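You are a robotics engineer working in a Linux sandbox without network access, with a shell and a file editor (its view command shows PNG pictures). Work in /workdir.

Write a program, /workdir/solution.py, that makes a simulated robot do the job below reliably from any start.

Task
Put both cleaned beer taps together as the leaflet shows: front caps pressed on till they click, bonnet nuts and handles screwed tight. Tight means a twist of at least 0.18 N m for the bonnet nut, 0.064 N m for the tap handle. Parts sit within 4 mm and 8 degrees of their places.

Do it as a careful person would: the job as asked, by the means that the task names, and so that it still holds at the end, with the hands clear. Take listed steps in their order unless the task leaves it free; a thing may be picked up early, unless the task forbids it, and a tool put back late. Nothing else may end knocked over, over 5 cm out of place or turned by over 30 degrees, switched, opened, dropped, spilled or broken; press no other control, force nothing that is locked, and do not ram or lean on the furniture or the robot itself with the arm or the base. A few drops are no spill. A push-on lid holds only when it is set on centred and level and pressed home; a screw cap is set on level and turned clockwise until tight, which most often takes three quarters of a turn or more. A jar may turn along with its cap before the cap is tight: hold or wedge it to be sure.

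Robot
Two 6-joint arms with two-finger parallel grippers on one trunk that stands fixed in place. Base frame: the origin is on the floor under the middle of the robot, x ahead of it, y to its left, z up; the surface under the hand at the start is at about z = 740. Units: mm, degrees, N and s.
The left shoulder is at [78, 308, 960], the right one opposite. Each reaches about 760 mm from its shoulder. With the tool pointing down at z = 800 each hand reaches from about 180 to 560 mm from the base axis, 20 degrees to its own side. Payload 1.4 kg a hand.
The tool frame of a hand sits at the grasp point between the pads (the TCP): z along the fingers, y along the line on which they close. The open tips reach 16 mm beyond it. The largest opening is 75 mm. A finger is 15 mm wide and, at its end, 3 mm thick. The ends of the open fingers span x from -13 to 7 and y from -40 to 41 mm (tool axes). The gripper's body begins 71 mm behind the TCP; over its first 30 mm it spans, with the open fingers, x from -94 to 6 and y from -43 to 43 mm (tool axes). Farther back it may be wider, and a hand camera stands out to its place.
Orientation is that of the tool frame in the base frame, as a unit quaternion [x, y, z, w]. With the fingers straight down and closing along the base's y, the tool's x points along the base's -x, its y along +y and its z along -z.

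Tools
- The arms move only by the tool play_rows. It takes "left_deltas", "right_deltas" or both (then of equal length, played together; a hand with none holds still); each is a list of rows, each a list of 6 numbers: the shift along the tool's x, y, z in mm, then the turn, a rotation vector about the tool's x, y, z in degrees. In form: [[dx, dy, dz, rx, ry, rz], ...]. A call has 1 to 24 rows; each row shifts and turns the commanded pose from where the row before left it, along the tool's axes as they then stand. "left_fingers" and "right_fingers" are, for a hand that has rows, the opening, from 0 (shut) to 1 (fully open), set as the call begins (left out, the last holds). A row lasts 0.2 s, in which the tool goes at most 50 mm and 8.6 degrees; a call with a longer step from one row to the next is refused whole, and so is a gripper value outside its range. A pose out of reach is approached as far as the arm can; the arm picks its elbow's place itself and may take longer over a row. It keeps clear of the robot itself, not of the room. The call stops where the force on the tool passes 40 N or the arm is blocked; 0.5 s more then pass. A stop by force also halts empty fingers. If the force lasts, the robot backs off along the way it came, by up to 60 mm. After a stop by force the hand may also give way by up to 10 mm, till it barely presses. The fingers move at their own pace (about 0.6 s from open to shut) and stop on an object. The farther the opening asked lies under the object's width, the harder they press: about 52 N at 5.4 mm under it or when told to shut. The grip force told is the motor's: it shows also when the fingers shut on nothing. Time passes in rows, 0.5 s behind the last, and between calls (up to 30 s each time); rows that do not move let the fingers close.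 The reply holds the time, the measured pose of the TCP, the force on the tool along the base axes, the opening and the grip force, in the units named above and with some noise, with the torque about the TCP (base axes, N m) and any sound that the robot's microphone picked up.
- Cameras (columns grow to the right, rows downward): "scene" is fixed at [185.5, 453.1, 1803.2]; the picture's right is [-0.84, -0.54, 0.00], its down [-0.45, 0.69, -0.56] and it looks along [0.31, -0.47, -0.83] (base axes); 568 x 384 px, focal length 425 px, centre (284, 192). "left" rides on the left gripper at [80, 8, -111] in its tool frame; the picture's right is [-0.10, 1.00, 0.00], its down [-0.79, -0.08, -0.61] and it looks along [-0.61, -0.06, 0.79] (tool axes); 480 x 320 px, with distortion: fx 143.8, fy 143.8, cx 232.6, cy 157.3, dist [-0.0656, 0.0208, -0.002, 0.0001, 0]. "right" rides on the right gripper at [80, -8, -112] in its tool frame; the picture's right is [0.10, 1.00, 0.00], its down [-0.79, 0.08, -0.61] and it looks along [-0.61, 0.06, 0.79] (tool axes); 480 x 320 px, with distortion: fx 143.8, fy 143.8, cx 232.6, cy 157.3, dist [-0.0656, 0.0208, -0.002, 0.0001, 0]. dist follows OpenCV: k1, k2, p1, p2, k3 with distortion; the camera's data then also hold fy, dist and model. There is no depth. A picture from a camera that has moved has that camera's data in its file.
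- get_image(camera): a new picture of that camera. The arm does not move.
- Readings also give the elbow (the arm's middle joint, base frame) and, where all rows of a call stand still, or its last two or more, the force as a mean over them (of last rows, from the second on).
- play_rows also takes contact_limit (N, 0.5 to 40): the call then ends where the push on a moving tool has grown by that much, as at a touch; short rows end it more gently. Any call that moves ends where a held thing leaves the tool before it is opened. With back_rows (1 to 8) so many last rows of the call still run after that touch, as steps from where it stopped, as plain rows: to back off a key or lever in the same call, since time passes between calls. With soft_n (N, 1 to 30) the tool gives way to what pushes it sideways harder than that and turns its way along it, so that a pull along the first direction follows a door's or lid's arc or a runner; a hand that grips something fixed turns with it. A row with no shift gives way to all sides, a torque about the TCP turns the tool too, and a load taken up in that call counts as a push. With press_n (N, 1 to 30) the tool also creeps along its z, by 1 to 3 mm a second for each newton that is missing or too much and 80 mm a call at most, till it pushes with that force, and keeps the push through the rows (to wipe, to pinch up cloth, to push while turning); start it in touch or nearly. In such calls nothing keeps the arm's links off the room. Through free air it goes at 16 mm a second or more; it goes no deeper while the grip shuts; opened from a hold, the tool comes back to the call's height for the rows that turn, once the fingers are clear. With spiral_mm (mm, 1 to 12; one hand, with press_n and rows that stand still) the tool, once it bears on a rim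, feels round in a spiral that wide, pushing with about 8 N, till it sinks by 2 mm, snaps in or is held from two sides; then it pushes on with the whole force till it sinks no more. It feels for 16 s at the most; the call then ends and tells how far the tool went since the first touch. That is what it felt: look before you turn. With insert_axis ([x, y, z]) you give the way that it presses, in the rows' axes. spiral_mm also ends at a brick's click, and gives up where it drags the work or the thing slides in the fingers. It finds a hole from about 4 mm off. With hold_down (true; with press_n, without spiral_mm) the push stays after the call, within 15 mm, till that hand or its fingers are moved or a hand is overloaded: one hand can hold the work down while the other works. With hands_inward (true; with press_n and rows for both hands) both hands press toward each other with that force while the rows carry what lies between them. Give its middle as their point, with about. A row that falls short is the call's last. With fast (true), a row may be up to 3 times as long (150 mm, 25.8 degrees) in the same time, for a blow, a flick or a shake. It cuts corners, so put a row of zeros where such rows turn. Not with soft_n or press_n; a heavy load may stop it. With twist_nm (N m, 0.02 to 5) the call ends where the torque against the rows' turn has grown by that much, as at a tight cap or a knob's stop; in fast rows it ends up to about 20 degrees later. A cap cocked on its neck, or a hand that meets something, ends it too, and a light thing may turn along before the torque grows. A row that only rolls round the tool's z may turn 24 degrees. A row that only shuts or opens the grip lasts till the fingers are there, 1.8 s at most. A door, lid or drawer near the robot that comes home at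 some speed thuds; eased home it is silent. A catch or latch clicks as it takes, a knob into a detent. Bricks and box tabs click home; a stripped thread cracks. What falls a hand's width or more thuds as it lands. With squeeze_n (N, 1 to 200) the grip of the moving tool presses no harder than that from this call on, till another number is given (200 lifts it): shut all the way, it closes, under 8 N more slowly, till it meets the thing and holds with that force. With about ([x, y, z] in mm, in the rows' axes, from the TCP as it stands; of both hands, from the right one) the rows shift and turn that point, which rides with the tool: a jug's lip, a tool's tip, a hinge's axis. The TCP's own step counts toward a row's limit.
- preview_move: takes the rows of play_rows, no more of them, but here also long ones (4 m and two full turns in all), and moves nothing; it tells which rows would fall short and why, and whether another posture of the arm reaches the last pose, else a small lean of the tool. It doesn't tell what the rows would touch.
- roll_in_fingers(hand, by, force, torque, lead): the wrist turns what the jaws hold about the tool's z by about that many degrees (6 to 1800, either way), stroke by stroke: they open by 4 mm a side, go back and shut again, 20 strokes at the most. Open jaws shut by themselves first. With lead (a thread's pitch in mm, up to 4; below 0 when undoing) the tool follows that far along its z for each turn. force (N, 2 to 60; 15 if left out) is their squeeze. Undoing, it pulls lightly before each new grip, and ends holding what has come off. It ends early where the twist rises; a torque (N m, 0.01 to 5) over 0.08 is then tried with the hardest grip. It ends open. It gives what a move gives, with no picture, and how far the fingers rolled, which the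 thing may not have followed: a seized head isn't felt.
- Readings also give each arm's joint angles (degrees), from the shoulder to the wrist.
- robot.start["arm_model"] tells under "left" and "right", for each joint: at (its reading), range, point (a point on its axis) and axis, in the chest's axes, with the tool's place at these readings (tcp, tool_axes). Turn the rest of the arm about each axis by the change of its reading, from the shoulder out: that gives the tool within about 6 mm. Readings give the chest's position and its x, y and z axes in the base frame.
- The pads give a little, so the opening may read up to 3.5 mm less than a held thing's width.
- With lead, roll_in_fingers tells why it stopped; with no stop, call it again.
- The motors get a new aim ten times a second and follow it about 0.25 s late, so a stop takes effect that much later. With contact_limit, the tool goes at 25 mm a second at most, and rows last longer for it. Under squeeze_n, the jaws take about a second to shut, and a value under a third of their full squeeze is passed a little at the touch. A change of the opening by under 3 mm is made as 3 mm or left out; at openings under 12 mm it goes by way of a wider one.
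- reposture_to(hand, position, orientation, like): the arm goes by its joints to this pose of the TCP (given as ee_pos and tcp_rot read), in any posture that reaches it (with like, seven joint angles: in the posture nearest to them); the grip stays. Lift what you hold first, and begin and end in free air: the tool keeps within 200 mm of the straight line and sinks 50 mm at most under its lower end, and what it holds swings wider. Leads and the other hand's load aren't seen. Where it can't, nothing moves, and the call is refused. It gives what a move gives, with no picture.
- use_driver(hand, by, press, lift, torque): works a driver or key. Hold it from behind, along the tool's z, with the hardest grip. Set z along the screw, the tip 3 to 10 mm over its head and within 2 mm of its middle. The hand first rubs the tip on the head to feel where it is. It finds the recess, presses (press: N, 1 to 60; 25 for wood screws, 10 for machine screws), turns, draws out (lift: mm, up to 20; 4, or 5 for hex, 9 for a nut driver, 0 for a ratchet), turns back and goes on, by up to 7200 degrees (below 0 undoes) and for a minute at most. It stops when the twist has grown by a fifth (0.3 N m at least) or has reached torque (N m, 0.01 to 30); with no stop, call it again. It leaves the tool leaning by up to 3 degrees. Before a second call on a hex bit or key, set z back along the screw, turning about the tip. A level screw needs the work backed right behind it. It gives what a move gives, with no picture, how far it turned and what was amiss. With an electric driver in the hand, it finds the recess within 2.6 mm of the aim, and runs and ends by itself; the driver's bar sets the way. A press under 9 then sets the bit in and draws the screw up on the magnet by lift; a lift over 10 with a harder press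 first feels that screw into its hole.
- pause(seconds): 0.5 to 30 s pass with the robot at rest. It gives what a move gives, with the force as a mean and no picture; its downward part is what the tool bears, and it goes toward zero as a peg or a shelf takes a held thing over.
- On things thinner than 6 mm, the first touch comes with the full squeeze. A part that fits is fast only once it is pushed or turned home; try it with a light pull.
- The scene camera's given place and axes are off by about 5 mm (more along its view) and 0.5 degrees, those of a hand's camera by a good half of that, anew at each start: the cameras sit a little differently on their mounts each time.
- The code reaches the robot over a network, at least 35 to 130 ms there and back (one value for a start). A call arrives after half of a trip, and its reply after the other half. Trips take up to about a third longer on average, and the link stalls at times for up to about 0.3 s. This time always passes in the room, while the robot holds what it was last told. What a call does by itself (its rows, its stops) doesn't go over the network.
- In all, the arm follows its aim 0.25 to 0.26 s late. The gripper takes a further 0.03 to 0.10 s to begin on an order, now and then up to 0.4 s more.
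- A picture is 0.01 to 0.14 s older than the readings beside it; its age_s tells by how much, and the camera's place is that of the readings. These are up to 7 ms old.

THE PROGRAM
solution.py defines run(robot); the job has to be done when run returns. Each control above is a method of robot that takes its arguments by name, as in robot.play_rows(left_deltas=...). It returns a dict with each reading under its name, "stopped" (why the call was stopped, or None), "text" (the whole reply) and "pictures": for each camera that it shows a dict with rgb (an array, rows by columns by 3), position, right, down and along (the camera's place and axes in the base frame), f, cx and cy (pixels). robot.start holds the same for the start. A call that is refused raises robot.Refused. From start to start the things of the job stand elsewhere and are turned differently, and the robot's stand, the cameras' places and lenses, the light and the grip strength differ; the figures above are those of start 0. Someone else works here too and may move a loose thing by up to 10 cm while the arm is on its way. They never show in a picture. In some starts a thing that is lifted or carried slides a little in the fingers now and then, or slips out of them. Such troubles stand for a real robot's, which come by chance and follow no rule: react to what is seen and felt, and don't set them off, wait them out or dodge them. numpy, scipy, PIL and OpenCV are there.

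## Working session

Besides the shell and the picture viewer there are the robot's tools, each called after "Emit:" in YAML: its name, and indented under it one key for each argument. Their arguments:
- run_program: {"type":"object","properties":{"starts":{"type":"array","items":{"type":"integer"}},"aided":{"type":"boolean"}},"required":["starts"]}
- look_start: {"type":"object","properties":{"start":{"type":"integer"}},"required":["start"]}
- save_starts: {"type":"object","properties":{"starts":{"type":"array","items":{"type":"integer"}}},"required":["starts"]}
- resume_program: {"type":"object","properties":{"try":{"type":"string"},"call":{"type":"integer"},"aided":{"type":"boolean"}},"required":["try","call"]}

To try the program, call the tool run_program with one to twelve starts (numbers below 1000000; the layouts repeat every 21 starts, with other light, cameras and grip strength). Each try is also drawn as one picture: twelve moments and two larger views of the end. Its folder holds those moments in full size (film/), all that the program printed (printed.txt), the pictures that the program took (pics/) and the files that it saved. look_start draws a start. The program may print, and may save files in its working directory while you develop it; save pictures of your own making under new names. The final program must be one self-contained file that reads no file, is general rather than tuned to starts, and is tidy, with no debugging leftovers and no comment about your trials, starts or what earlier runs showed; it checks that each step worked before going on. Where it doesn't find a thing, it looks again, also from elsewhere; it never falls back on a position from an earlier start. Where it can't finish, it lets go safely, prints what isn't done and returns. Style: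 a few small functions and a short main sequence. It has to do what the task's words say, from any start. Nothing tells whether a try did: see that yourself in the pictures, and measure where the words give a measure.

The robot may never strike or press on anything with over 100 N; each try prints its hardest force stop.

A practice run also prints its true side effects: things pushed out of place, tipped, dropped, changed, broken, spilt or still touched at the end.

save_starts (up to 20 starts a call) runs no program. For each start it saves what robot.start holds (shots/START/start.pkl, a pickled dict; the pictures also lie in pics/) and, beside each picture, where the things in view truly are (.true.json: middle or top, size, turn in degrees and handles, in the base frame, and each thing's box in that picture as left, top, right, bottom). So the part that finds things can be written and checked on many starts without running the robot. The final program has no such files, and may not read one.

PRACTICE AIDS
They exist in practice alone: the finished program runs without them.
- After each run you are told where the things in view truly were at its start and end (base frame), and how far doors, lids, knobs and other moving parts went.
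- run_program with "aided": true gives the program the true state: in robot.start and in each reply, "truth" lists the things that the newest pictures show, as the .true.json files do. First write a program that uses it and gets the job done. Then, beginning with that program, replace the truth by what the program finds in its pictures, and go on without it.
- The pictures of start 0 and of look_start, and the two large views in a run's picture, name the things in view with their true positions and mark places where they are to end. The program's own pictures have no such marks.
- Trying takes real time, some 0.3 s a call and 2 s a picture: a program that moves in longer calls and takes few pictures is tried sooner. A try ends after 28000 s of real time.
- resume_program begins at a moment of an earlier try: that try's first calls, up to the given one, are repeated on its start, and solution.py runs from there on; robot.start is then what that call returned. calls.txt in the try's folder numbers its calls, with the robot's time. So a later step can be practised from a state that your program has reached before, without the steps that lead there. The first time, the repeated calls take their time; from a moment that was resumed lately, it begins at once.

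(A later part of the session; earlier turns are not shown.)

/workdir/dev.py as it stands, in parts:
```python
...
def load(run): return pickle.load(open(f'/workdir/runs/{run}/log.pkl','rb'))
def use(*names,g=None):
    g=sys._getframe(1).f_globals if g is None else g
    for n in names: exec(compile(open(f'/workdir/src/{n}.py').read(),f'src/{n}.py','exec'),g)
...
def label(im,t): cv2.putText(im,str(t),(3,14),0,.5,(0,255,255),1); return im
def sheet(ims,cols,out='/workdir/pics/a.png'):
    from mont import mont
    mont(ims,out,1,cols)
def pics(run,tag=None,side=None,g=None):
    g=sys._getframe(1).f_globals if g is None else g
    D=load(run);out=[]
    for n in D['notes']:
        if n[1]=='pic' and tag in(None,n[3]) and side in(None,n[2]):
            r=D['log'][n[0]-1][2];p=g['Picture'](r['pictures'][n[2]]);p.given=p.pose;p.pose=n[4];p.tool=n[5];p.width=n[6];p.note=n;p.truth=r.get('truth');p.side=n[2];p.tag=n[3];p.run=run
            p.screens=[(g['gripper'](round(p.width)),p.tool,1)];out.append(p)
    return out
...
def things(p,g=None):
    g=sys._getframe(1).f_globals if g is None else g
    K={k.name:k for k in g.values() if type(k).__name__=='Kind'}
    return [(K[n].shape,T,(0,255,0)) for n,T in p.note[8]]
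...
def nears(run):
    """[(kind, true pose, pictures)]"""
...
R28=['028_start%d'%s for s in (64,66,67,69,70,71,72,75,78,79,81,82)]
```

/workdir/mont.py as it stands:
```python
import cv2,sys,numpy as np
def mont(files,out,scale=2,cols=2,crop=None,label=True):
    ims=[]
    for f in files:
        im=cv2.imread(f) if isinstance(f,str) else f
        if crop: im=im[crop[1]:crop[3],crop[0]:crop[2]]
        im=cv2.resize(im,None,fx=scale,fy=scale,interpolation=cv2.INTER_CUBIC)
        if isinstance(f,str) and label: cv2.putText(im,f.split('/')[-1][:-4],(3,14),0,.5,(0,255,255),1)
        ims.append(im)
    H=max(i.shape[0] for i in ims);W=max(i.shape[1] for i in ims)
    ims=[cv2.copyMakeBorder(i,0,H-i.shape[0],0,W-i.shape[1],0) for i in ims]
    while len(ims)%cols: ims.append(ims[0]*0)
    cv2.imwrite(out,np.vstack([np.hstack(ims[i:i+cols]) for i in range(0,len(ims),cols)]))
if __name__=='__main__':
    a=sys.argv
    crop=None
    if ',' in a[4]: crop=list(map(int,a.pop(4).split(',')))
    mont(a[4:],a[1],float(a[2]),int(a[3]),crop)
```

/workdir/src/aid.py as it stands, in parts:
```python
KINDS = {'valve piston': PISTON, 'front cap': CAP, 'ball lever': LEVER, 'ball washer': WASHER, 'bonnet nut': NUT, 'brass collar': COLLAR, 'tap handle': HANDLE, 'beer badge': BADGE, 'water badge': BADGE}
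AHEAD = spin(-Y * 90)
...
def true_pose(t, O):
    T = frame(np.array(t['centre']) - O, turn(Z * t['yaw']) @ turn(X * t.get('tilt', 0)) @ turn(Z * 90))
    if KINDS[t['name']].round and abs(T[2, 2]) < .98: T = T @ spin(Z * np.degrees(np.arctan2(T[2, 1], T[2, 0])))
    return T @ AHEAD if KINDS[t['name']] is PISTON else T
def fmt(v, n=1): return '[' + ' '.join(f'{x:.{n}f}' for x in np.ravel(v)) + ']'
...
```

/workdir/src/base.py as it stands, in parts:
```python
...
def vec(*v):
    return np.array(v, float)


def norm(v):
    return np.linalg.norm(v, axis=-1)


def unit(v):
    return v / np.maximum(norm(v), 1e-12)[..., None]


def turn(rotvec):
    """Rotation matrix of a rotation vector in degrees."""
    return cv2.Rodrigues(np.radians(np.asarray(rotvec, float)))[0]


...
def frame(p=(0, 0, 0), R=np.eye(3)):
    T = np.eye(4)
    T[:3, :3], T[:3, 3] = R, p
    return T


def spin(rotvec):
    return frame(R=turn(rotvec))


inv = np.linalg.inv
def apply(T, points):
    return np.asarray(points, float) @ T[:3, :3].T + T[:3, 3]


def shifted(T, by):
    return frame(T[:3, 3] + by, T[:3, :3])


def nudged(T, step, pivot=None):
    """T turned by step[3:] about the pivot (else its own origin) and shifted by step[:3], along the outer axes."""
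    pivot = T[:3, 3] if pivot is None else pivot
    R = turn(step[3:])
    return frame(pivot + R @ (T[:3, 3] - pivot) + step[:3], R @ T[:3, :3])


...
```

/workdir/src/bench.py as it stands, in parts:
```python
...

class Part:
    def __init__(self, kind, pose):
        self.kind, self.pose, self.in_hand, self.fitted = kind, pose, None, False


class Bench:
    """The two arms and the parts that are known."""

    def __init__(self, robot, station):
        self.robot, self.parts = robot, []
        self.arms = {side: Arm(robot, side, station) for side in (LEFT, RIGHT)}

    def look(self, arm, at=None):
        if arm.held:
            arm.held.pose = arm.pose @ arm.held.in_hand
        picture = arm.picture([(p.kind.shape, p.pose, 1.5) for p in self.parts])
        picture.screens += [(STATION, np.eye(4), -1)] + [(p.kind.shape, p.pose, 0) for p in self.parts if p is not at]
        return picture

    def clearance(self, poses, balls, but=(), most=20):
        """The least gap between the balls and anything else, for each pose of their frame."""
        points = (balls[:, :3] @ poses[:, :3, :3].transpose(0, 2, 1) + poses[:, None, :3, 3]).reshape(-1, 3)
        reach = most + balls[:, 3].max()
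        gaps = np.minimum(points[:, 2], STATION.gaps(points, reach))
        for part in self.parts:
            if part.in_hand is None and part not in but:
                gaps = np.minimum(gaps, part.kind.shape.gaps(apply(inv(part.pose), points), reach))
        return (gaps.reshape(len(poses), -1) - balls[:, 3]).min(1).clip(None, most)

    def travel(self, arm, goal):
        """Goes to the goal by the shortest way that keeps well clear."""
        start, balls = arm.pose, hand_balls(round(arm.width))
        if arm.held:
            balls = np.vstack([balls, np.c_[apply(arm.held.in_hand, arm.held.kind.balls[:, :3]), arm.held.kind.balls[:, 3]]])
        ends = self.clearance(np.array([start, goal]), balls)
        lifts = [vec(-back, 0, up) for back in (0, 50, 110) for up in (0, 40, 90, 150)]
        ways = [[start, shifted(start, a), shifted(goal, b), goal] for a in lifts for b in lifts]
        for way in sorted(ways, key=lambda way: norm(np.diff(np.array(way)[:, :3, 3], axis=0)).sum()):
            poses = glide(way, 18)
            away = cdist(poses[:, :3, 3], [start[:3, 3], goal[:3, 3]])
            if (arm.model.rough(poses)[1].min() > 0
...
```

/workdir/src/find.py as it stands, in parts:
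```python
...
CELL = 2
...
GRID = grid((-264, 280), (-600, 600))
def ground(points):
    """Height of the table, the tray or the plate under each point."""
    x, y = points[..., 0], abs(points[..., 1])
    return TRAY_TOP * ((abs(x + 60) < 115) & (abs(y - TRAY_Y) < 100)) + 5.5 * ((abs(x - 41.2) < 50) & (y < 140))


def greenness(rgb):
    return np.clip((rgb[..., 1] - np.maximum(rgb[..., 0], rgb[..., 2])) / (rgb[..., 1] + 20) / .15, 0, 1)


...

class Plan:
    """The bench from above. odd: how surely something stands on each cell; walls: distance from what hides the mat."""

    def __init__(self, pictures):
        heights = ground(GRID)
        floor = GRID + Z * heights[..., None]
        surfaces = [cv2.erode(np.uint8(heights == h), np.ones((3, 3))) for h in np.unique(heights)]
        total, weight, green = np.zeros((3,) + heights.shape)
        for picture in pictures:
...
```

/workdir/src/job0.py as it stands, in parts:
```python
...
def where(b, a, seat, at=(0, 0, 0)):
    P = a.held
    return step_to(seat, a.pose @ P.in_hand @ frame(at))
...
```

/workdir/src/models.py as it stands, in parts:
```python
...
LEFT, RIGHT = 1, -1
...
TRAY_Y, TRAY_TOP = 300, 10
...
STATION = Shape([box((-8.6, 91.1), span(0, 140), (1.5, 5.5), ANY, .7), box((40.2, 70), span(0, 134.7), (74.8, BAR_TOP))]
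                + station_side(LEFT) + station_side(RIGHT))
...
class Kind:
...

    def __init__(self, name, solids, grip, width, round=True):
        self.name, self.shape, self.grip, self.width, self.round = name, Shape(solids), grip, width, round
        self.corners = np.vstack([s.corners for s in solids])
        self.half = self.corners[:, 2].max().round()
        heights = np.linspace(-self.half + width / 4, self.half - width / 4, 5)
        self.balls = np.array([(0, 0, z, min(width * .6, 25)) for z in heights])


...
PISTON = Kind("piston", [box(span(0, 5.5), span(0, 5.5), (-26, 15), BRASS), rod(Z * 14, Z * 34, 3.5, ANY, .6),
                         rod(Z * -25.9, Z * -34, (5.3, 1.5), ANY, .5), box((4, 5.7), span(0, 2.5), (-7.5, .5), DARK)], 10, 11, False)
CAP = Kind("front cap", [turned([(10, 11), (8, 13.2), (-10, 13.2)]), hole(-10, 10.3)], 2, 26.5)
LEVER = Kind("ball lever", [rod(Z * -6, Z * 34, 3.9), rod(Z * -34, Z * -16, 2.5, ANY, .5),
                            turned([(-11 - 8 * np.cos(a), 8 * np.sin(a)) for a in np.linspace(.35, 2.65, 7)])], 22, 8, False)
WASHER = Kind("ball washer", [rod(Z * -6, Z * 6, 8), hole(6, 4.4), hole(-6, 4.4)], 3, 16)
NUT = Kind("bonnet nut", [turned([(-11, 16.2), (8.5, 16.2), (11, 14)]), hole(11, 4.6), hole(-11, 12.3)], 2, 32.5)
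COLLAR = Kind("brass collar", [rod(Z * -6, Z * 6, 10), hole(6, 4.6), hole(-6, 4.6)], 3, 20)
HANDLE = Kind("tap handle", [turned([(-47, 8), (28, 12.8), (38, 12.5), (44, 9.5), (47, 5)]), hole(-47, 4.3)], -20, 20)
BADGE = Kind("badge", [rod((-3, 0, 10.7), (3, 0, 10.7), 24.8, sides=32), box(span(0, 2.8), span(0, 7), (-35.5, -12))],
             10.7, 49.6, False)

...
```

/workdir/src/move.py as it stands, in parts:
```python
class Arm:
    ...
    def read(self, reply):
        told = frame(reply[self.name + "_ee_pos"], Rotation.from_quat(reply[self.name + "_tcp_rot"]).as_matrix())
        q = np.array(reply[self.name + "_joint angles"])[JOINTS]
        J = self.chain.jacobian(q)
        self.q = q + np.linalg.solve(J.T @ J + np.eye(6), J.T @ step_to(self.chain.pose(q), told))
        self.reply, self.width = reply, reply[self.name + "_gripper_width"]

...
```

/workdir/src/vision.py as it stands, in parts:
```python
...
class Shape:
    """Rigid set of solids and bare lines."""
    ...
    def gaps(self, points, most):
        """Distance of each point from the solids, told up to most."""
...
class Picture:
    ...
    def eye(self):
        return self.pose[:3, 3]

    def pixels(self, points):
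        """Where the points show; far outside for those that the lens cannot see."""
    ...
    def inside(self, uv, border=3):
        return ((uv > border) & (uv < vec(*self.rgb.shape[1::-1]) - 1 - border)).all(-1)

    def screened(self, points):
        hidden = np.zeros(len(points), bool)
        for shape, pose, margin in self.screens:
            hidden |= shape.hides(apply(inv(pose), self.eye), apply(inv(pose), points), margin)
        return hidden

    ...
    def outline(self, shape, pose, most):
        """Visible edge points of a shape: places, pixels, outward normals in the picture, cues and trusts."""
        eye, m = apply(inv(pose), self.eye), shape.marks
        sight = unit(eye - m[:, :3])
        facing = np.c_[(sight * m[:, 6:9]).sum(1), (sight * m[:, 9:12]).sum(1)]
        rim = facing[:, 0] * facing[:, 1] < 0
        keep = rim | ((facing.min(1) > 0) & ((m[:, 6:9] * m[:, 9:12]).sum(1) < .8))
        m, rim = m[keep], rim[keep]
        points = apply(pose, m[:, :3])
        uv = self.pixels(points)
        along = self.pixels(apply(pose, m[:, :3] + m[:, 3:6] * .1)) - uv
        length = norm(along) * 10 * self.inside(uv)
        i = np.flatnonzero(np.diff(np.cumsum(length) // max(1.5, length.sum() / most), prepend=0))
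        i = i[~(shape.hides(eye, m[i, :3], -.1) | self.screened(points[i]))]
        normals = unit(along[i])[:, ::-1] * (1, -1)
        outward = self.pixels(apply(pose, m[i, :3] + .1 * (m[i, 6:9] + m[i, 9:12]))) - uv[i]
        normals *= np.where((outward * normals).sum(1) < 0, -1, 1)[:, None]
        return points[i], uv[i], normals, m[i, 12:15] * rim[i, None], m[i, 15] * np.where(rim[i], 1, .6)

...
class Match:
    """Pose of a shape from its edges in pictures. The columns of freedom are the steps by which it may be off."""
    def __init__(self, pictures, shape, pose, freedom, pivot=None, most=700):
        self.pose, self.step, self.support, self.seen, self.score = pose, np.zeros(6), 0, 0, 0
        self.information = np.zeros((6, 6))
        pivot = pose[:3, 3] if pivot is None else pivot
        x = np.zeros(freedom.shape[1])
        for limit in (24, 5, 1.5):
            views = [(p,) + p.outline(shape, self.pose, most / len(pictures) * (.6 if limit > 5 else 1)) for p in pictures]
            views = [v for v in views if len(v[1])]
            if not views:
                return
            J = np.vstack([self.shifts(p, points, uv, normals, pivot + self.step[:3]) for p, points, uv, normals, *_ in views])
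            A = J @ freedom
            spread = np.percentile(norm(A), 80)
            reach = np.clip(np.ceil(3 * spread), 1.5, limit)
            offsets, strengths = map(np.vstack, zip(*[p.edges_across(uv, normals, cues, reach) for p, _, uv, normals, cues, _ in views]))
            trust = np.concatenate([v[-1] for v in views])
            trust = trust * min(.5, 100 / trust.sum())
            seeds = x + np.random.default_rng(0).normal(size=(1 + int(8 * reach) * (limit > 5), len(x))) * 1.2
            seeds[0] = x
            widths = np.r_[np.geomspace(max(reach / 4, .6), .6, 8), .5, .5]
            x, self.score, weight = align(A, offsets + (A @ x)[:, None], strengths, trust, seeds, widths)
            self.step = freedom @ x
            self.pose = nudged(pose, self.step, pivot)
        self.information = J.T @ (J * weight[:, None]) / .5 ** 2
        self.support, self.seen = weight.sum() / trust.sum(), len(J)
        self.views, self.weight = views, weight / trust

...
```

View /workdir/pics/a.png

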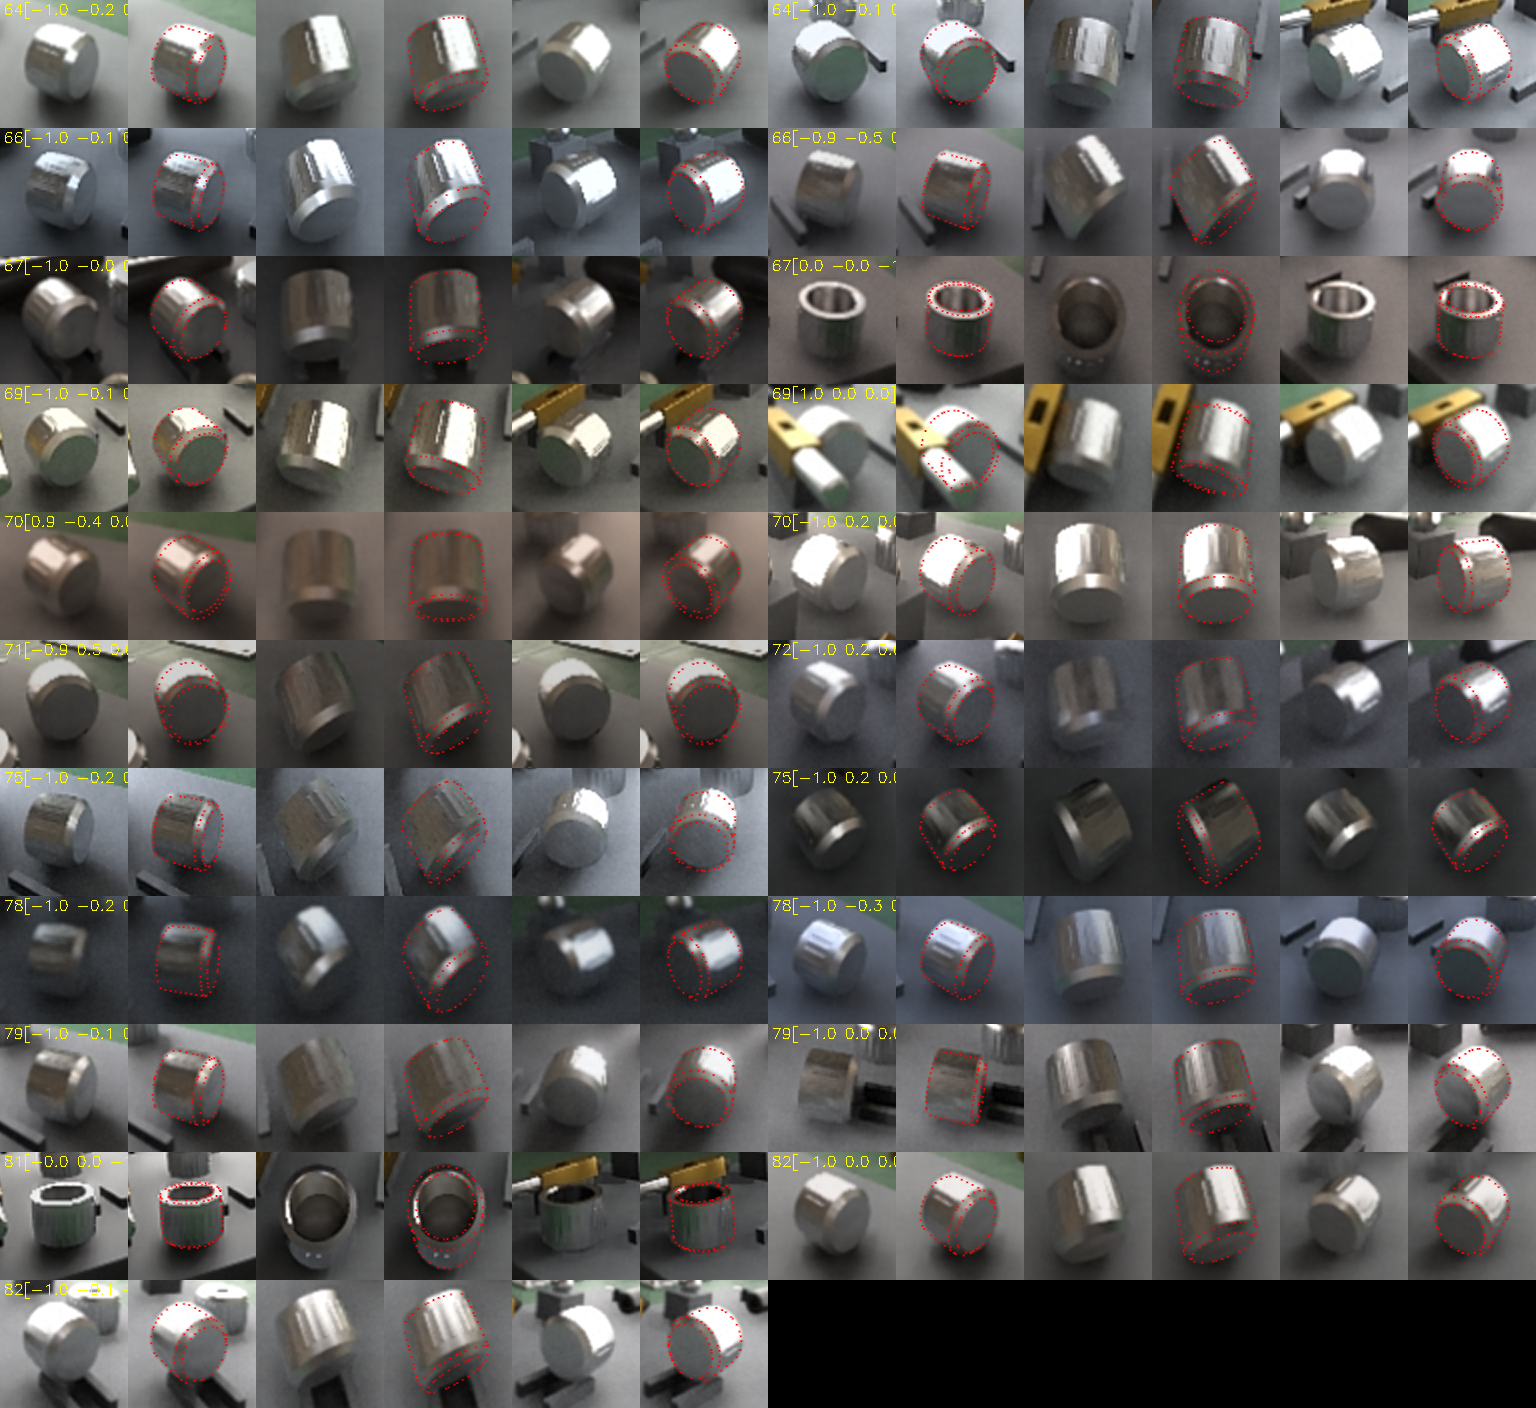

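```bash
cd /workdir; export OMP_NUM_THREADS=1 OPENBLAS_NUM_THREADS=1
python3 - <<'EOF'
s=open('src/vision.py').read()
s=s.replace("""        i = np.flatnonzero(np.diff(np.cumsum(length) // max(1.5, length.sum() / most), prepend=0))
""","""        spacing = max(1.5, length.sum() / most)
        i = np.flatnonzero(np.diff(np.cumsum(length) // spacing, prepend=0))
""")
s=s.replace("m[i, 15] * np.where(rim[i], 1, .6)","m[i, 15] * np.where(rim[i], 1, .6) * spacing / 1.5")
s=s.replace("""            trust = np.concatenate([v[-1] for v in views])
            trust = trust * min(.5, 100 / trust.sum())
""","""            trust = np.concatenate([v[-1] for v in views])
            self.seen = trust.sum()
            trust = trust * min(.5, 100 / trust.sum())
""")
s=s.replace("self.support, self.seen = weight.sum() / trust.sum(), len(J)","self.support = weight.sum() / trust.sum()")
open('src/vision.py','w').write(s)
EOF
cat > t44.py <<'EOF'
from dev import *
use('base','vision','models','arm','move','bench','aid','find')
out=[];rng=np.random.default_rng(0)
for run in R28[int(sys.argv[1])::2]:
    for k,Tt,V in nears(run):
        t=time.time();p=Tt[:3,3]+rng.normal(size=3)*(2,2,0);R=[]
        for kind,tilt,n in ((WASHER,0,1),(WASHER,90,-6),(COLLAR,0,1),(COLLAR,90,-6),(NUT,0,1),(NUT,180,1),(NUT,90,12),(CAP,0,1),(CAP,180,1),(CAP,90,12),(HANDLE,86.5,12 if k is HANDLE else 2)):
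            for yaw in np.arange(abs(n))*(360 if n>0 else 180)/abs(n):
                rest=spin(Z*yaw)@spin(-Y*tilt);pose=shifted(rest,vec(p[0],p[1],ground(p)-apply(rest,kind.corners)[:,2].min()))
                m=Match(V,kind.shape,pose,np.diag([2.5,2.5,2,4,4,10 if tilt%180 else .01]),most=400)
                m2=Match(V,kind.shape,m.pose,np.diag([1,1,1,3,3,4 if tilt%180 else .01]),most=400) if m.support>.2 else m
                S=[Match([v],kind.shape,m2.pose,np.diag([.5,.5,.5,.5,.5,.5]),most=200) for v in V] if m2.support>.25 else [m2]
                R.append(dict(kind=kind.name,tilt=tilt,sup=m.support,sup2=m2.support,seen=m2.seen,sup3=sum(s.support*s.seen for s in S)/max(1,sum(s.seen for s in S)),pose=m2.pose))
        out.append((run,k.name,Tt,len(V),R))
    print(run,time.time()-t)
pickle.dump(out,open(f'h{sys.argv[1]}.pkl','wb'))
EOF
python3 t44.py 0 & python3 t44.py 1; wait
cat > t45.py <<'EOF'
from dev import *
use('base','vision','models','arm','move','bench','aid','find')
H=pickle.load(open('h0.pkl','rb'))+pickle.load(open('h1.pkl','rb'))
def good(h,k,Tt):
    c=h['pose'][:3,2]@Tt[:3,2]
    if k in('ball washer','brass collar','tap handle'): c=abs(c)
    if k=='front cap' and abs(Tt[2,2])<.5 and Tt[0,2]>0: c=-c
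    return h['kind']==k and norm(h['pose'][:3,3]-Tt[:3,3])<3 and c>.96
for name,f in [(f'{key} {s0} {pw}',lambda h,key=key,s0=s0,pw=pw:(h[key]-s0)*h['seen']**pw) for key in('sup','sup2','sup3') for s0,pw in((0,0),(.15,.5),(.25,.5),(.25,1))]:
    r=[]
    for run,k,Tt,n,R in H:
        g=max([f(h) for h in R if good(h,k,Tt)],default=0);b=max(f(h) for h in R if not good(h,k,Tt));r.append(b/max(g,1e-6))
    r=np.array(r);print(name,(r>1).sum(),(r>.9).sum(),(r>.8).sum(),len(r))
f=lambda h:(h['sup2']-.2)*h['seen']**.5
for run,k,Tt,n,R in H:
    g=max([h for h in R if good(h,k,Tt)],key=f,default=None);b=max([h for h in R if not good(h,k,Tt)],key=f)
    d=lambda h:h and f"{h['kind']} {h['tilt']} {h['sup2']:.2f} {h['seen']:.0f} {f(h):.1f} {fmt(h['pose'][:3,3]-Tt[:3,3])}{fmt(h['pose'][:3,2])}"
    if not g or f(b)>.85*f(g): print(run[-2:],k,fmt(Tt[:3,3],0),fmt(Tt[:3,2]),n,'|',d(g),'|',d(b))
for k in {h[1] for h in H}: print(k,np.percentile([max([h['sup2'] for h in R if good(h,k,Tt)],default=0) for run,kk,Tt,n,R in H if kk==k],[0,10,50,90]))
EOF
python3 t45.py
```

```text
028_start64 3.65952730178833
028_start67 3.151852607727051
028_start70 2.8873393535614014
028_start72 2.667833089828491
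028_start78 2.706543445587158
028_start81 2.586709499359131
028_start66 2.424828052520752
028_start69 2.7715396881103516
028_start71 1.938464641571045
028_start75 2.6600687503814697
028_start79 1.8027825355529785
028_start82 2.9352526664733887
sup 0 0 17 19 24 94
sup 0.15 0.5 17 17 19 94
sup 0.25 0.5 17 17 17 94
sup 0.25 1 17 17 17 94
sup2 0 0 17 17 22 94
sup2 0.15 0.5 17 17 19 94
sup2 0.25 0.5 17 17 17 94
sup2 0.25 1 17 17 17 94
sup3 0 0 17 17 20 94
sup3 0.15 0.5 17 17 17 94
sup3 0.25 0.5 17 17 17 94
sup3 0.25 1 17 17 17 94
64 tap handle [1 335 21] [-0.3 -0.9 0.1] 3 | None | tap handle 86.5 0.69 433 10.1 [-0.7 0.2 1.2][-0.9 0.3 0.0]
67 tap handle [-69 283 21] [-1.0 0.0 0.1] 3 | None | tap handle 86.5 0.63 586 10.3 [-0.6 -0.4 1.6][0.0 1.0 0.0]
67 brass collar [108 -279 6] [0.0 0.0 1.0] 3 | None | brass collar 0 0.43 265 3.7 [3.9 -2.8 -1.9][-0.0 0.0 1.0]
67 tap handle [-7 -277 21] [1.0 -0.1 0.1] 3 | None | tap handle 86.5 0.51 579 7.3 [0.9 -0.1 0.5][-0.0 -1.0 0.0]
70 tap handle [23 350 21] [0.9 0.4 0.1] 3 | None | tap handle 86.5 0.56 479 7.8 [0.1 -0.0 0.9][-0.7 -0.7 0.0]
78 brass collar [63 -391 11] [0.5 0.4 0.8] 3 | None | front cap 90 0.41 263 3.3 [-3.0 0.4 -5.7][0.0 1.0 -0.1]
78 tap handle [7 -278 21] [-0.9 -0.5 0.1] 3 | tap handle 86.5 0.04 509 -3.6 [0.2 1.6 -0.3][0.9 0.4 0.1] | tap handle 86.5 0.62 504 9.4 [0.1 0.0 1.7][-0.5 0.9 0.0]
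66 brass collar [116 333 6] [0.0 0.0 1.0] 3 | None | brass collar 0 0.52 263 5.2 [2.8 -0.7 -0.9][-0.0 -0.0 1.0]
66 tap handle [-6 315 21] [-1.0 0.1 0.1] 3 | tap handle 86.5 0.06 455 -2.9 [1.1 -1.0 -0.7][-1.0 -0.0 0.0] | tap handle 86.5 0.60 567 9.4 [0.4 0.8 0.7][0.1 1.0 0.1]
69 tap handle [12 -269 21] [0.7 -0.7 0.1] 3 | tap handle 86.5 0.09 538 -2.6 [-0.6 1.6 2.2][0.9 -0.5 0.1] | tap handle 86.5 0.59 488 8.6 [0.4 -0.7 0.8][-0.7 -0.7 0.0]
71 tap handle [-18 336 21] [-1.0 0.1 0.1] 3 | None | tap handle 86.5 0.59 568 9.3 [-1.2 0.6 1.4][0.1 1.0 0.0]
71 ball washer [151 125 6] [0.0 0.0 1.0] 1 | None | ball washer 0 0.71 89 4.8 [4.0 -0.8 -1.7][0.0 0.0 1.0]
75 tap handle [-3 369 21] [-0.8 0.6 0.1] 3 | None | tap handle 86.5 0.65 537 10.3 [-0.5 0.5 1.7][0.6 0.8 0.1]
79 tap handle [-5 350 21] [1.0 0.2 0.1] 3 | tap handle 86.5 0.11 404 -1.8 [-1.4 1.1 1.8][1.0 0.0 0.0] | tap handle 86.5 0.56 581 8.6 [-0.7 0.7 1.5][0.2 -1.0 0.1]
79 ball washer [13 168 6] [-0.0 0.0 -1.0] 1 | None | ball washer 0 0.65 85 4.1 [3.2 -1.8 -1.6][-0.0 0.1 1.0]
79 tap handle [9 -283 21] [0.6 0.8 0.1] 3 | tap handle 86.5 0.08 521 -2.7 [2.0 0.7 1.8][0.8 0.7 0.0] | tap handle 86.5 0.60 523 9.2 [0.4 -0.1 1.5][0.8 -0.6 0.1]
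79 ball washer [-46 -72 6] [0.0 0.0 1.0] 1 | None | ball washer 0 0.74 87 5.1 [3.3 1.1 -1.3][-0.0 0.0 1.0]
bonnet nut [0.44 0.47 0.5  0.53]
tap handle [0.   0.   0.07 0.63]
ball washer [0.   0.   0.63 0.69]
front cap [0.41 0.43 0.52 0.55]
brass collar [0.   0.   0.6  0.72]
```

```bash
cd /workdir; export OMP_NUM_THREADS=1 OPENBLAS_NUM_THREADS=1
python3 - <<'EOF'
s=open('src/aid.py').read()
s=s.replace("""    if KINDS[t['name']].round and abs(T[2, 2]) < .98:""","""    if KINDS[t['name']] is HANDLE and T[2, 2] < .5: T = frame(T[:3, 3], turn(Z * 90) @ T[:3, :3])
    if KINDS[t['name']] is CAP and T[0, 2] > .5: T = T @ spin(X * 180)
    if KINDS[t['name']].round and abs(T[2, 2]) < .98:""")
open('src/aid.py','w').write(s)
s=open('src/find.py').read()
s=s[:s.index("class Plan:")]+'''class Part:
    """scores: how well each kind fits what was seen at its place."""

    def __init__(self, kind, pose, scores=None):
        self.kind, self.pose, self.scores = kind, pose, scores or {}
        self.in_hand, self.fitted, self.sure = None, False, False

    @property
    def place(self):
        return self.pose[:3, 3]

    def distance(self, point):
        return self.kind.shape.gaps(apply(inv(self.pose), [point]), 200)[0]


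class Map:
    """The bench from above. odd: how surely something stands on each cell; walls: its distance from large things."""

    def __init__(self, pictures):
        heights = ground(GRID)
        floor = GRID + Z * heights[..., None]
        surfaces = [cv2.erode(np.uint8(heights == h), np.ones((3, 3))) for h in np.unique(heights)]
        total, weight, green = np.zeros((3,) + heights.shape)
        for picture in pictures:
            uv, sight = picture.pixels(floor), floor - picture.eye
            seen = picture.inside(uv) & (-sight[..., 2] > .33 * norm(sight))
            seen[seen] = ~picture.screened(floor[seen] + unit(sight[seen]) * 1.5 + Z * 2)
            colours = picture.colours(uv)
            odd = sum(self.oddness(np.log(colours.clip(0) + 15), np.float32(seen * surface)) for surface in surfaces)
            w = seen * sum(surfaces) * -sight[..., 2] * picture.f ** 2 / norm(sight) ** 3
            behind = np.float32((GRID - GRID[0, 0] - 6 * sight / sight[..., 2:])[..., 1::-1] / CELL)
            total += cv2.remap(w * np.log(.05 + odd), behind, None, cv2.INTER_LINEAR)
            weight += cv2.remap(w, behind, None, cv2.INTER_LINEAR)
            green = np.maximum(green, seen * greenness(colours))
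        self.odd = np.float32(np.exp((total - .03) / (weight + .01)))
        large = (cv2.blur(self.odd, (21, 21)) > .15) & (green < .6) & (heights == 0) & (GRID[..., 0] > 55)
        large = cv2.morphologyEx(np.uint8(large), cv2.MORPH_OPEN, disc(24))
        self.walls = cv2.distanceTransform(1 - large, cv2.DIST_L2, 5).clip(0, 200) * CELL

    @staticmethod
    def oddness(colours, mask):
        """How much each cell of a surface differs from the surface around it."""
        trust = mask
        for size in (41, 31, 21):
            around = cv2.blur(colours * trust[..., None], (size, size)) / (cv2.blur(trust, (size, size))[..., None] + 1e-6)
            light = (colours - around).mean(2)
            odd = np.maximum(light, -.6 * light) ** 2 + 9 * ((colours - around - light[..., None]) ** 2).sum(2)
            trust = mask / (1 + (odd / .15 ** 2) ** 2)
        return mask * odd / (odd + .25 ** 2)

    def blobs(self, kind, rests):
        """The poses in which a part would fill a blob, the likeliest first."""
        scores = []
        for rest in rests:
            inner = np.zeros((2 * int(kind.half / CELL) + 17,) * 2, np.float32)
            for solid in kind.shape.solids:
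                cells = apply(rest, solid.corners)[:, 1::-1] / CELL + len(inner) // 2
                cv2.fillConvexPoly(inner, cv2.convexHull(np.int32(cells * 16)), 1, shift=4)
            outer = cv2.dilate(inner, disc(8)) - inner
            scores.append(cv2.filter2D(self.odd, -1, inner / inner.sum() - outer / outer.sum()))
        scores = np.float32(scores) * (self.walls > 8)
        best = scores.max(0)
        peaks = np.argwhere((best == cv2.dilate(best, disc(14))) & (best > .1))
        return [resting(kind, rests[scores[:, i, j].argmax()], GRID[i, j]) for i, j in sorted(peaks, key=lambda p: -best[tuple(p)])]


def disc(radius):
    return cv2.getStructuringElement(cv2.MORPH_ELLIPSE, (radius // CELL * 2 + 1,) * 2)


def rests(kind, step):
    """The ways in which a part can lie, at headings a step apart."""
    return [spin(Z * yaw) @ spin(-Y * tilt) for tilt in kind.tilts
            for yaw in range(0, 1 if tilt % 180 == 0 else 180 if kind in RINGS and tilt == 90 else 360, step)]


def resting(kind, rest, place):
    return shifted(rest, vec(*place[:2], ground(place) - apply(rest, kind.corners)[:, 2].min()))


def fitted_to(pictures, kind, pose, spread=1):
    """Match of a part that rests at about this pose, and how strongly the pictures speak for it."""
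    flat = abs(pose[2, 2]) > .995
    freedom = (2.5, 2.5, .5, 1, 1, .01 if kind.round else 3) if flat else (2.5, 2.5, 2, 4, 4, 10)
    match = Match(pictures, kind.shape, pose, np.diag(freedom) * spread, most=400)
    return match, (match.support - .22) * match.seen ** .5


def identify(pictures, guesses):
    """The part that fits best among the guessed kinds and poses."""
    place = guesses[0][1][:3, 3] + Z * 5
    pictures = [p for p in pictures if p.inside(p.pixels(place), 8) and not p.screened(place[None])[0]]
    pictures = sorted(pictures, key=lambda p: norm(p.eye - place))[:4]
    tried = sorted([(kind, *fitted_to(pictures, kind, pose)) for kind, pose in guesses], key=lambda t: -t[2])
    tried[:3] = [(kind, *fitted_to(pictures, kind, match.pose, .5)) for kind, match, _ in tried[:3]]
    kind, match, _ = max(tried, key=lambda t: t[2])
    part = Part(kind, match.pose, {k: max(t[2] for t in tried if t[0] is k) for k, _ in guesses})
    part.support = match.support
    return part


def guesses_at(kind, pose):
    """What may be there where a part of this kind seemed to be."""
    if kind in SMALL:
        return [(k, resting(k, rest, pose[:3, 3])) for k in SMALL for rest in rests(k, 30 if k is CAP else 45)]
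    return [(kind, nudged(pose, vec(0, 0, 0, 0, 0, yaw))) for yaw in ((0, 180) if pose[2, 3] < 25 else (-15, 0, 15))]


def holders(side):
    """Where the parts stand that have a holder on the tray."""
    y = side * TRAY_Y
    return [(PISTON, frame((-130, y + 60, 27)) @ AHEAD), (LEVER, frame((-60, y + 60, 48))),
            (HANDLE, frame((12, y + 60, 57))), (BADGE, frame((12, y - 40, 47)))]


def find_parts(pictures, known):
    """The map of the bench, and the parts on it besides the known ones."""
    parts = []

    def add(part, least):
        if part.support > least:
            parts.append(part)
            for picture in pictures:
                picture.screens.append((part.kind.shape, part.pose, 1))

    def free(pose):
        return all(part.distance(pose[:3, 3]) > 5 for part in known + parts)

    def missing(kind):
        return sum(part.kind is kind for part in known + parts) < 2

    for kind, pose in holders(LEFT) + holders(RIGHT):
        if missing(kind):
            add(identify(pictures, guesses_at(kind, pose)), .33)
    ground_map = Map(pictures)
    for kind in (HANDLE, BADGE, PISTON, LEVER):
        if missing(kind):
            found = [identify(pictures, guesses_at(kind, pose)) for pose in ground_map.blobs(kind, rests(kind, 15))[:8]]
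            for part in sorted(found, key=lambda part: -part.scores[kind]):
                if missing(kind) and free(part.pose):
                    add(part, .4)
    for pose in [pose for pose in ground_map.blobs(COLLAR, [np.eye(4)]) if free(pose)][:20]:
        if free(pose):
            add(identify(pictures, guesses_at(COLLAR, pose)), .3)
    return ground_map, parts
'''
open('src/find.py','w').write(s)
s=open('src/bench.py').read()
s=s.replace('''class Part:
    def __init__(self, kind, pose):
        self.kind, self.pose, self.in_hand, self.fitted = kind, pose, None, False


''','')
open('src/bench.py','w').write(s)
s=open('src/models.py').read()
s=s.replace('''    def __init__(self, name, solids, grip, width, round=True):
        self.name, self.shape, self.grip, self.width, self.round = name, Shape(solids), grip, width, round
''','''    def __init__(self, name, solids, grip, width, tilts, round=True):
        self.name, self.shape, self.grip, self.width, self.tilts, self.round = name, Shape(solids), grip, width, tilts, round
''')
s=s.replace("DARK)], 10, 11, False)","DARK)], 10, 11, [90], False)").replace("2, 26.5)","2, 26.5, [0, 90, 180])").replace("22, 8, False)","22, 8, [84], False)").replace("3, 16)","3, 16, [0, 35, 90])").replace("2, 32.5)","2, 32.5, [0, 90, 180])").replace("3, 20)\nHANDLE","3, 20, [0, 35, 90])\nHANDLE").replace("-20, 20)","-20, 20, [86.5])").replace("49.6, False)","49.6, [90], False)\nRINGS = WASHER, COLLAR\nSMALL = WASHER, COLLAR, NUT, CAP\nAHEAD = spin(-Y * 90)")
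open('src/models.py','w').write(s)
EOF
cat > t46.py <<'EOF'
from dev import *
use('base','vision','models','arm','move','find','bench','aid')
ims=[]
for run in R28[int(sys.argv[1])::2]:
    P=[p for p in pics(run) if p.tag in('home2','survey')]
    for p in P: p.screens.append((STATION,np.eye(4),-1))
    D=load(run);O=D['notes'][0][2];T={}
    for p in P:
        for t in p.truth:
            if t['name'] in KINDS: T[t['name'],tuple(np.round(t['centre'],-1))]=(KINDS[t['name']],true_pose(t,O))
    T=list(T.values());t=time.time();M,parts=find_parts(P,[]);out=[run,f'{time.time()-t:.0f}s',len(T)];used=[]
    for k,Tt in T:
        n=min(parts,key=lambda p:norm(p.place-Tt[:3,3]));d=norm(n.place-Tt[:3,3])
        if d>8: out.append(f'\n   MISSED {k.name} {fmt(Tt[:3,3],0)}');continue
        used.append(n)
        if n.kind is not k or abs(n.pose[:3,2]@Tt[:3,2])<.95 or d>2.5 or n.support<.4: out.append(f'\n   {k.name} {fmt(Tt[:3,3],0)} as {n.kind.name} d{d:.1f} c{n.pose[:3,2]@Tt[:3,2]:.2f} s{n.support:.2f}')
    out+=[f'\n   false {p.kind.name} {fmt(p.place,0)} s{p.support:.2f} {p.scores[p.kind]:.1f}' for p in parts if p not in used]
    print(*out)
    im=cv2.cvtColor((M.odd.clip(0,1)*255).astype(np.uint8),cv2.COLOR_GRAY2BGR);im[M.walls<1,0]=160
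    for k,p in T: cv2.circle(im,(int((p[1,3]+600)/2),int((p[0,3]+264)/2)),1,(0,0,255),-1)
    ims.append(label(np.ascontiguousarray(im[::-1,::-1]),run))
sheet(ims,2,f'pics/m{sys.argv[1]}.png')
EOF
python3 t46.py 0 > o0.txt & python3 t46.py 1 > o1.txt; wait; cat o0.txt o1.txt; python3 mont.py pics/a.png 1 1 pics/m0.png pics/m1.png
```

```text
028_start64 45s 16 
   MISSED front cap [-147 -276 23] 
   false ball washer [-137 -272 17] s0.41 2.2 
   false brass collar [1 255 22] s0.38 1.7 
   false bonnet nut [-75 362 29] s0.34 1.7 
   false brass collar [-8 -343 29] s0.34 1.6 
   false brass collar [-72 -239 21] s0.47 2.4 
   false brass collar [52 -390 19] s0.30 0.9 
   false brass collar [201 -565 6] s0.38 1.5 
   false bonnet nut [-137 367 26] s0.39 2.0 
   false ball washer [245 -539 15] s0.45 2.2 
   false ball washer [199 -323 12] s0.38 1.6 
   false brass collar [194 -397 10] s0.44 2.1
028_start67 45s 16 
   MISSED front cap [-123 300 28] 
   MISSED brass collar [139 28 6] 
   false brass collar [1 256 21] s0.52 2.7 
   false front cap [-79 -245 21] s0.33 1.6 
   false brass collar [-114 305 20] s0.35 1.8 
   false front cap [136 25 13] s0.45 2.2 
   false front cap [10 -322 26] s0.37 1.3 
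   false brass collar [197 -511 10] s0.44 2.2 
   false brass collar [-183 -306 8] s0.31 0.9 
   false brass collar [220 -426 9] s0.40 1.7 
   false brass collar [220 -401 10] s0.42 1.8 
   false ball washer [85 133 9] s0.31 1.1
028_start70 45s 16 
   ball washer [-230 -445 6] as ball washer d2.8 c0.91 s0.66 
   front cap [-133 254 24] as bonnet nut d7.7 c-0.03 s0.30 
   tap handle [23 350 21] as tap handle d1.4 c-0.39 s0.59 
   front cap [-66 -282 23] as front cap d2.9 c-0.99 s0.44 
   bonnet nut [-77 -346 21] as front cap d6.2 c0.05 s0.33 
   tap handle [23 -267 21] as tap handle d0.9 c-0.22 s0.74 
   false front cap [-79 361 20] s0.34 1.4 
   false brass collar [64 -284 11] s0.45 1.6 
   false brass collar [-71 -239 22] s0.38 1.5 
   false brass collar [2 -336 21] s0.40 2.0 
   false front cap [-141 368 23] s0.38 1.4 
   false ball washer [89 37 15] s0.31 0.8
028_start72 50s 16 
   front cap [-79 303 23] as brass collar d7.0 c0.43 s0.42 
   tap handle [32 334 21] as tap handle d0.4 c-0.22 s0.63 
   bonnet nut [-63 -320 21] as front cap d6.6 c-0.02 s0.35 
   false brass collar [-0 -330 23] s0.35 1.6 
   false front cap [-69 -239 21] s0.36 1.9 
   false brass collar [86 -103 16] s0.37 1.7 
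   false brass collar [185 -220 7] s0.51 3.0 
   false brass collar [87 -66 16] s0.40 1.8 
   false front cap [-134 366 23] s0.37 1.0 
   false front cap [92 68 22] s0.33 1.4 
   false bonnet nut [-129 -226 34] s0.31 1.5
028_start78 48s 16 
   MISSED ball lever [-60 360 48] 
   brass collar [63 -391 11] as brass collar d1.7 c0.94 s0.48 
   MISSED front cap [-73 313 23] 
   tap handle [35 334 21] as tap handle d1.1 c-0.25 s0.61 
   MISSED bonnet nut [-73 -320 21] 
   false ball washer [-64 311 24] s0.38 2.1 
   false brass collar [-63 -322 23] s0.35 1.9 
   false ball washer [39 -329 17] s0.31 0.7 
   false ball washer [92 126 13] s0.39 1.7 
   false brass collar [223 -587 11] s0.45 2.1 
   false ball washer [83 -133 7] s0.35 1.3 
   false brass collar [-72 -240 22] s0.39 1.6 
   false brass collar [90 96 14] s0.41 2.3 
   false brass collar [88 -1 15] s0.41 2.4 
   false bonnet nut [95 -65 22] s0.49 2.7
028_start81 49s 16 
   bonnet nut [-50 297 21] as front cap d5.1 c0.19 s0.39 
   false brass collar [-1 264 23] s0.49 3.1 
   false front cap [-75 364 23] s0.31 1.5 
   false front cap [-0 -342 22] s0.38 2.3 
   false brass collar [-68 305 20] s0.35 1.7 
   false front cap [-168 341 17] s0.36 1.8 
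   false front cap [-76 -244 22] s0.34 1.8 
   false brass collar [-3 373 12] s0.36 1.8 
   false ball washer [53 208 19] s0.33 1.2 
   false front cap [-135 365 22] s0.34 1.0
028_start66 48s 16 
   MISSED tap handle [-6 315 21] 
   false tap handle [68 -362 8] s0.55 5.0 
   false brass collar [-0 264 23] s0.37 1.7 
   false front cap [1 350 21] s0.34 1.9 
   false brass collar [-72 362 21] s0.44 1.9 
   false brass collar [-68 -240 19] s0.55 2.6 
   false brass collar [265 -149 11] s0.32 1.0 
   false brass collar [-3 -342 24] s0.44 2.8 
   false brass collar [-180 353 8] s0.40 1.8
028_start69 48s 16 
   front cap [-148 330 24] as front cap d4.1 c1.00 s0.50 
   bonnet nut [-75 248 21] as front cap d5.5 c0.09 s0.38 
   tap handle [25 303 21] as tap handle d1.4 c0.24 s0.74 
   front cap [-128 -258 23] as front cap d3.4 c1.00 s0.41 
   MISSED bonnet nut [-83 -355 21] 
   false brass collar [73 300 8] s0.34 0.6 
   false ball washer [-5 268 27] s0.35 1.8 
   false brass collar [-3 -340 25] s0.44 2.8 
   false front cap [-144 -255 26] s0.45 2.7 
   false ball washer [-69 -237 20] s0.53 2.3 
   false ball washer [-90 261 13] s0.35 1.6 
   false front cap [-72 361 27] s0.34 1.5 
   false ball washer [94 128 13] s0.34 1.4 
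   false bonnet nut [28 287 24] s0.35 1.4
028_start71 49s 16 
   bonnet nut [-67 289 21] as front cap d6.1 c1.00 s0.34 
   MISSED tap handle [-18 336 21] 
   bonnet nut [-82 -349 21] as front cap d7.8 c0.03 s0.30 
   false brass collar [-109 -250 20] s0.32 1.3 
   false brass collar [-21 298 24] s0.45 3.3 
   false bonnet nut [-26 355 26] s0.31 1.9 
   false brass collar [4 267 18] s0.35 1.4 
   false brass collar [2 -336 20] s0.47 2.6 
   false brass collar [-99 -337 19] s0.35 1.7
028_start75 50s 16 
   front cap [-21 -289 23] as front cap d2.1 c1.00 s0.37 
   bonnet nut [-69 -349 21] as front cap d6.8 c0.00 s0.37 
   false front cap [-9 268 21] s0.32 1.6 
   false front cap [-78 283 23] s0.34 1.9 
   false front cap [-135 280 24] s0.31 1.4 
   false front cap [-83 362 22] s0.32 1.3 
   false brass collar [149 -137 8] s0.43 2.3 
   false ball washer [81 -133 8] s0.39 1.8 
   false brass collar [151 -171 8] s0.50 3.0 
   false brass collar [164 -244 11] s0.41 2.4 
   false brass collar [168 -307 8] s0.40 1.8
028_start79 47s 16 
   MISSED bonnet nut [-48 230 21] 
   false ball washer [-71 -237 21] s0.40 1.6 
   false brass collar [-1 265 23] s0.36 1.5 
   false ball washer [-104 -293 20] s0.37 2.1 
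   false ball washer [177 -584 8] s0.40 1.3 
   false front cap [-136 -356 17] s0.39 2.0 
   false brass collar [-78 357 21] s0.34 1.3 
   false front cap [-55 235 23] s0.33 1.8 
   false ball washer [-4 -338 26] s0.41 2.3 
   false bonnet nut [-138 366 28] s0.37 1.7 
   false brass collar [182 -452 10] s0.47 2.4
028_start82 45s 16 
   MISSED tap handle [34 -271 21] 
   false ball washer [-6 -265 19] s0.50 3.6 
   false brass collar [-1 263 24] s0.36 1.7 
   false front cap [-136 368 22] s0.42 2.1 
   false front cap [-70 362 23] s0.33 1.4 
   false brass collar [-4 -340 26] s0.44 3.0 
   false bonnet nut [68 -277 15] s0.43 3.3 
   false brass collar [-68 -238 18] s0.46 1.8 
   false ball washer [85 -133 8] s0.36 1.6
```

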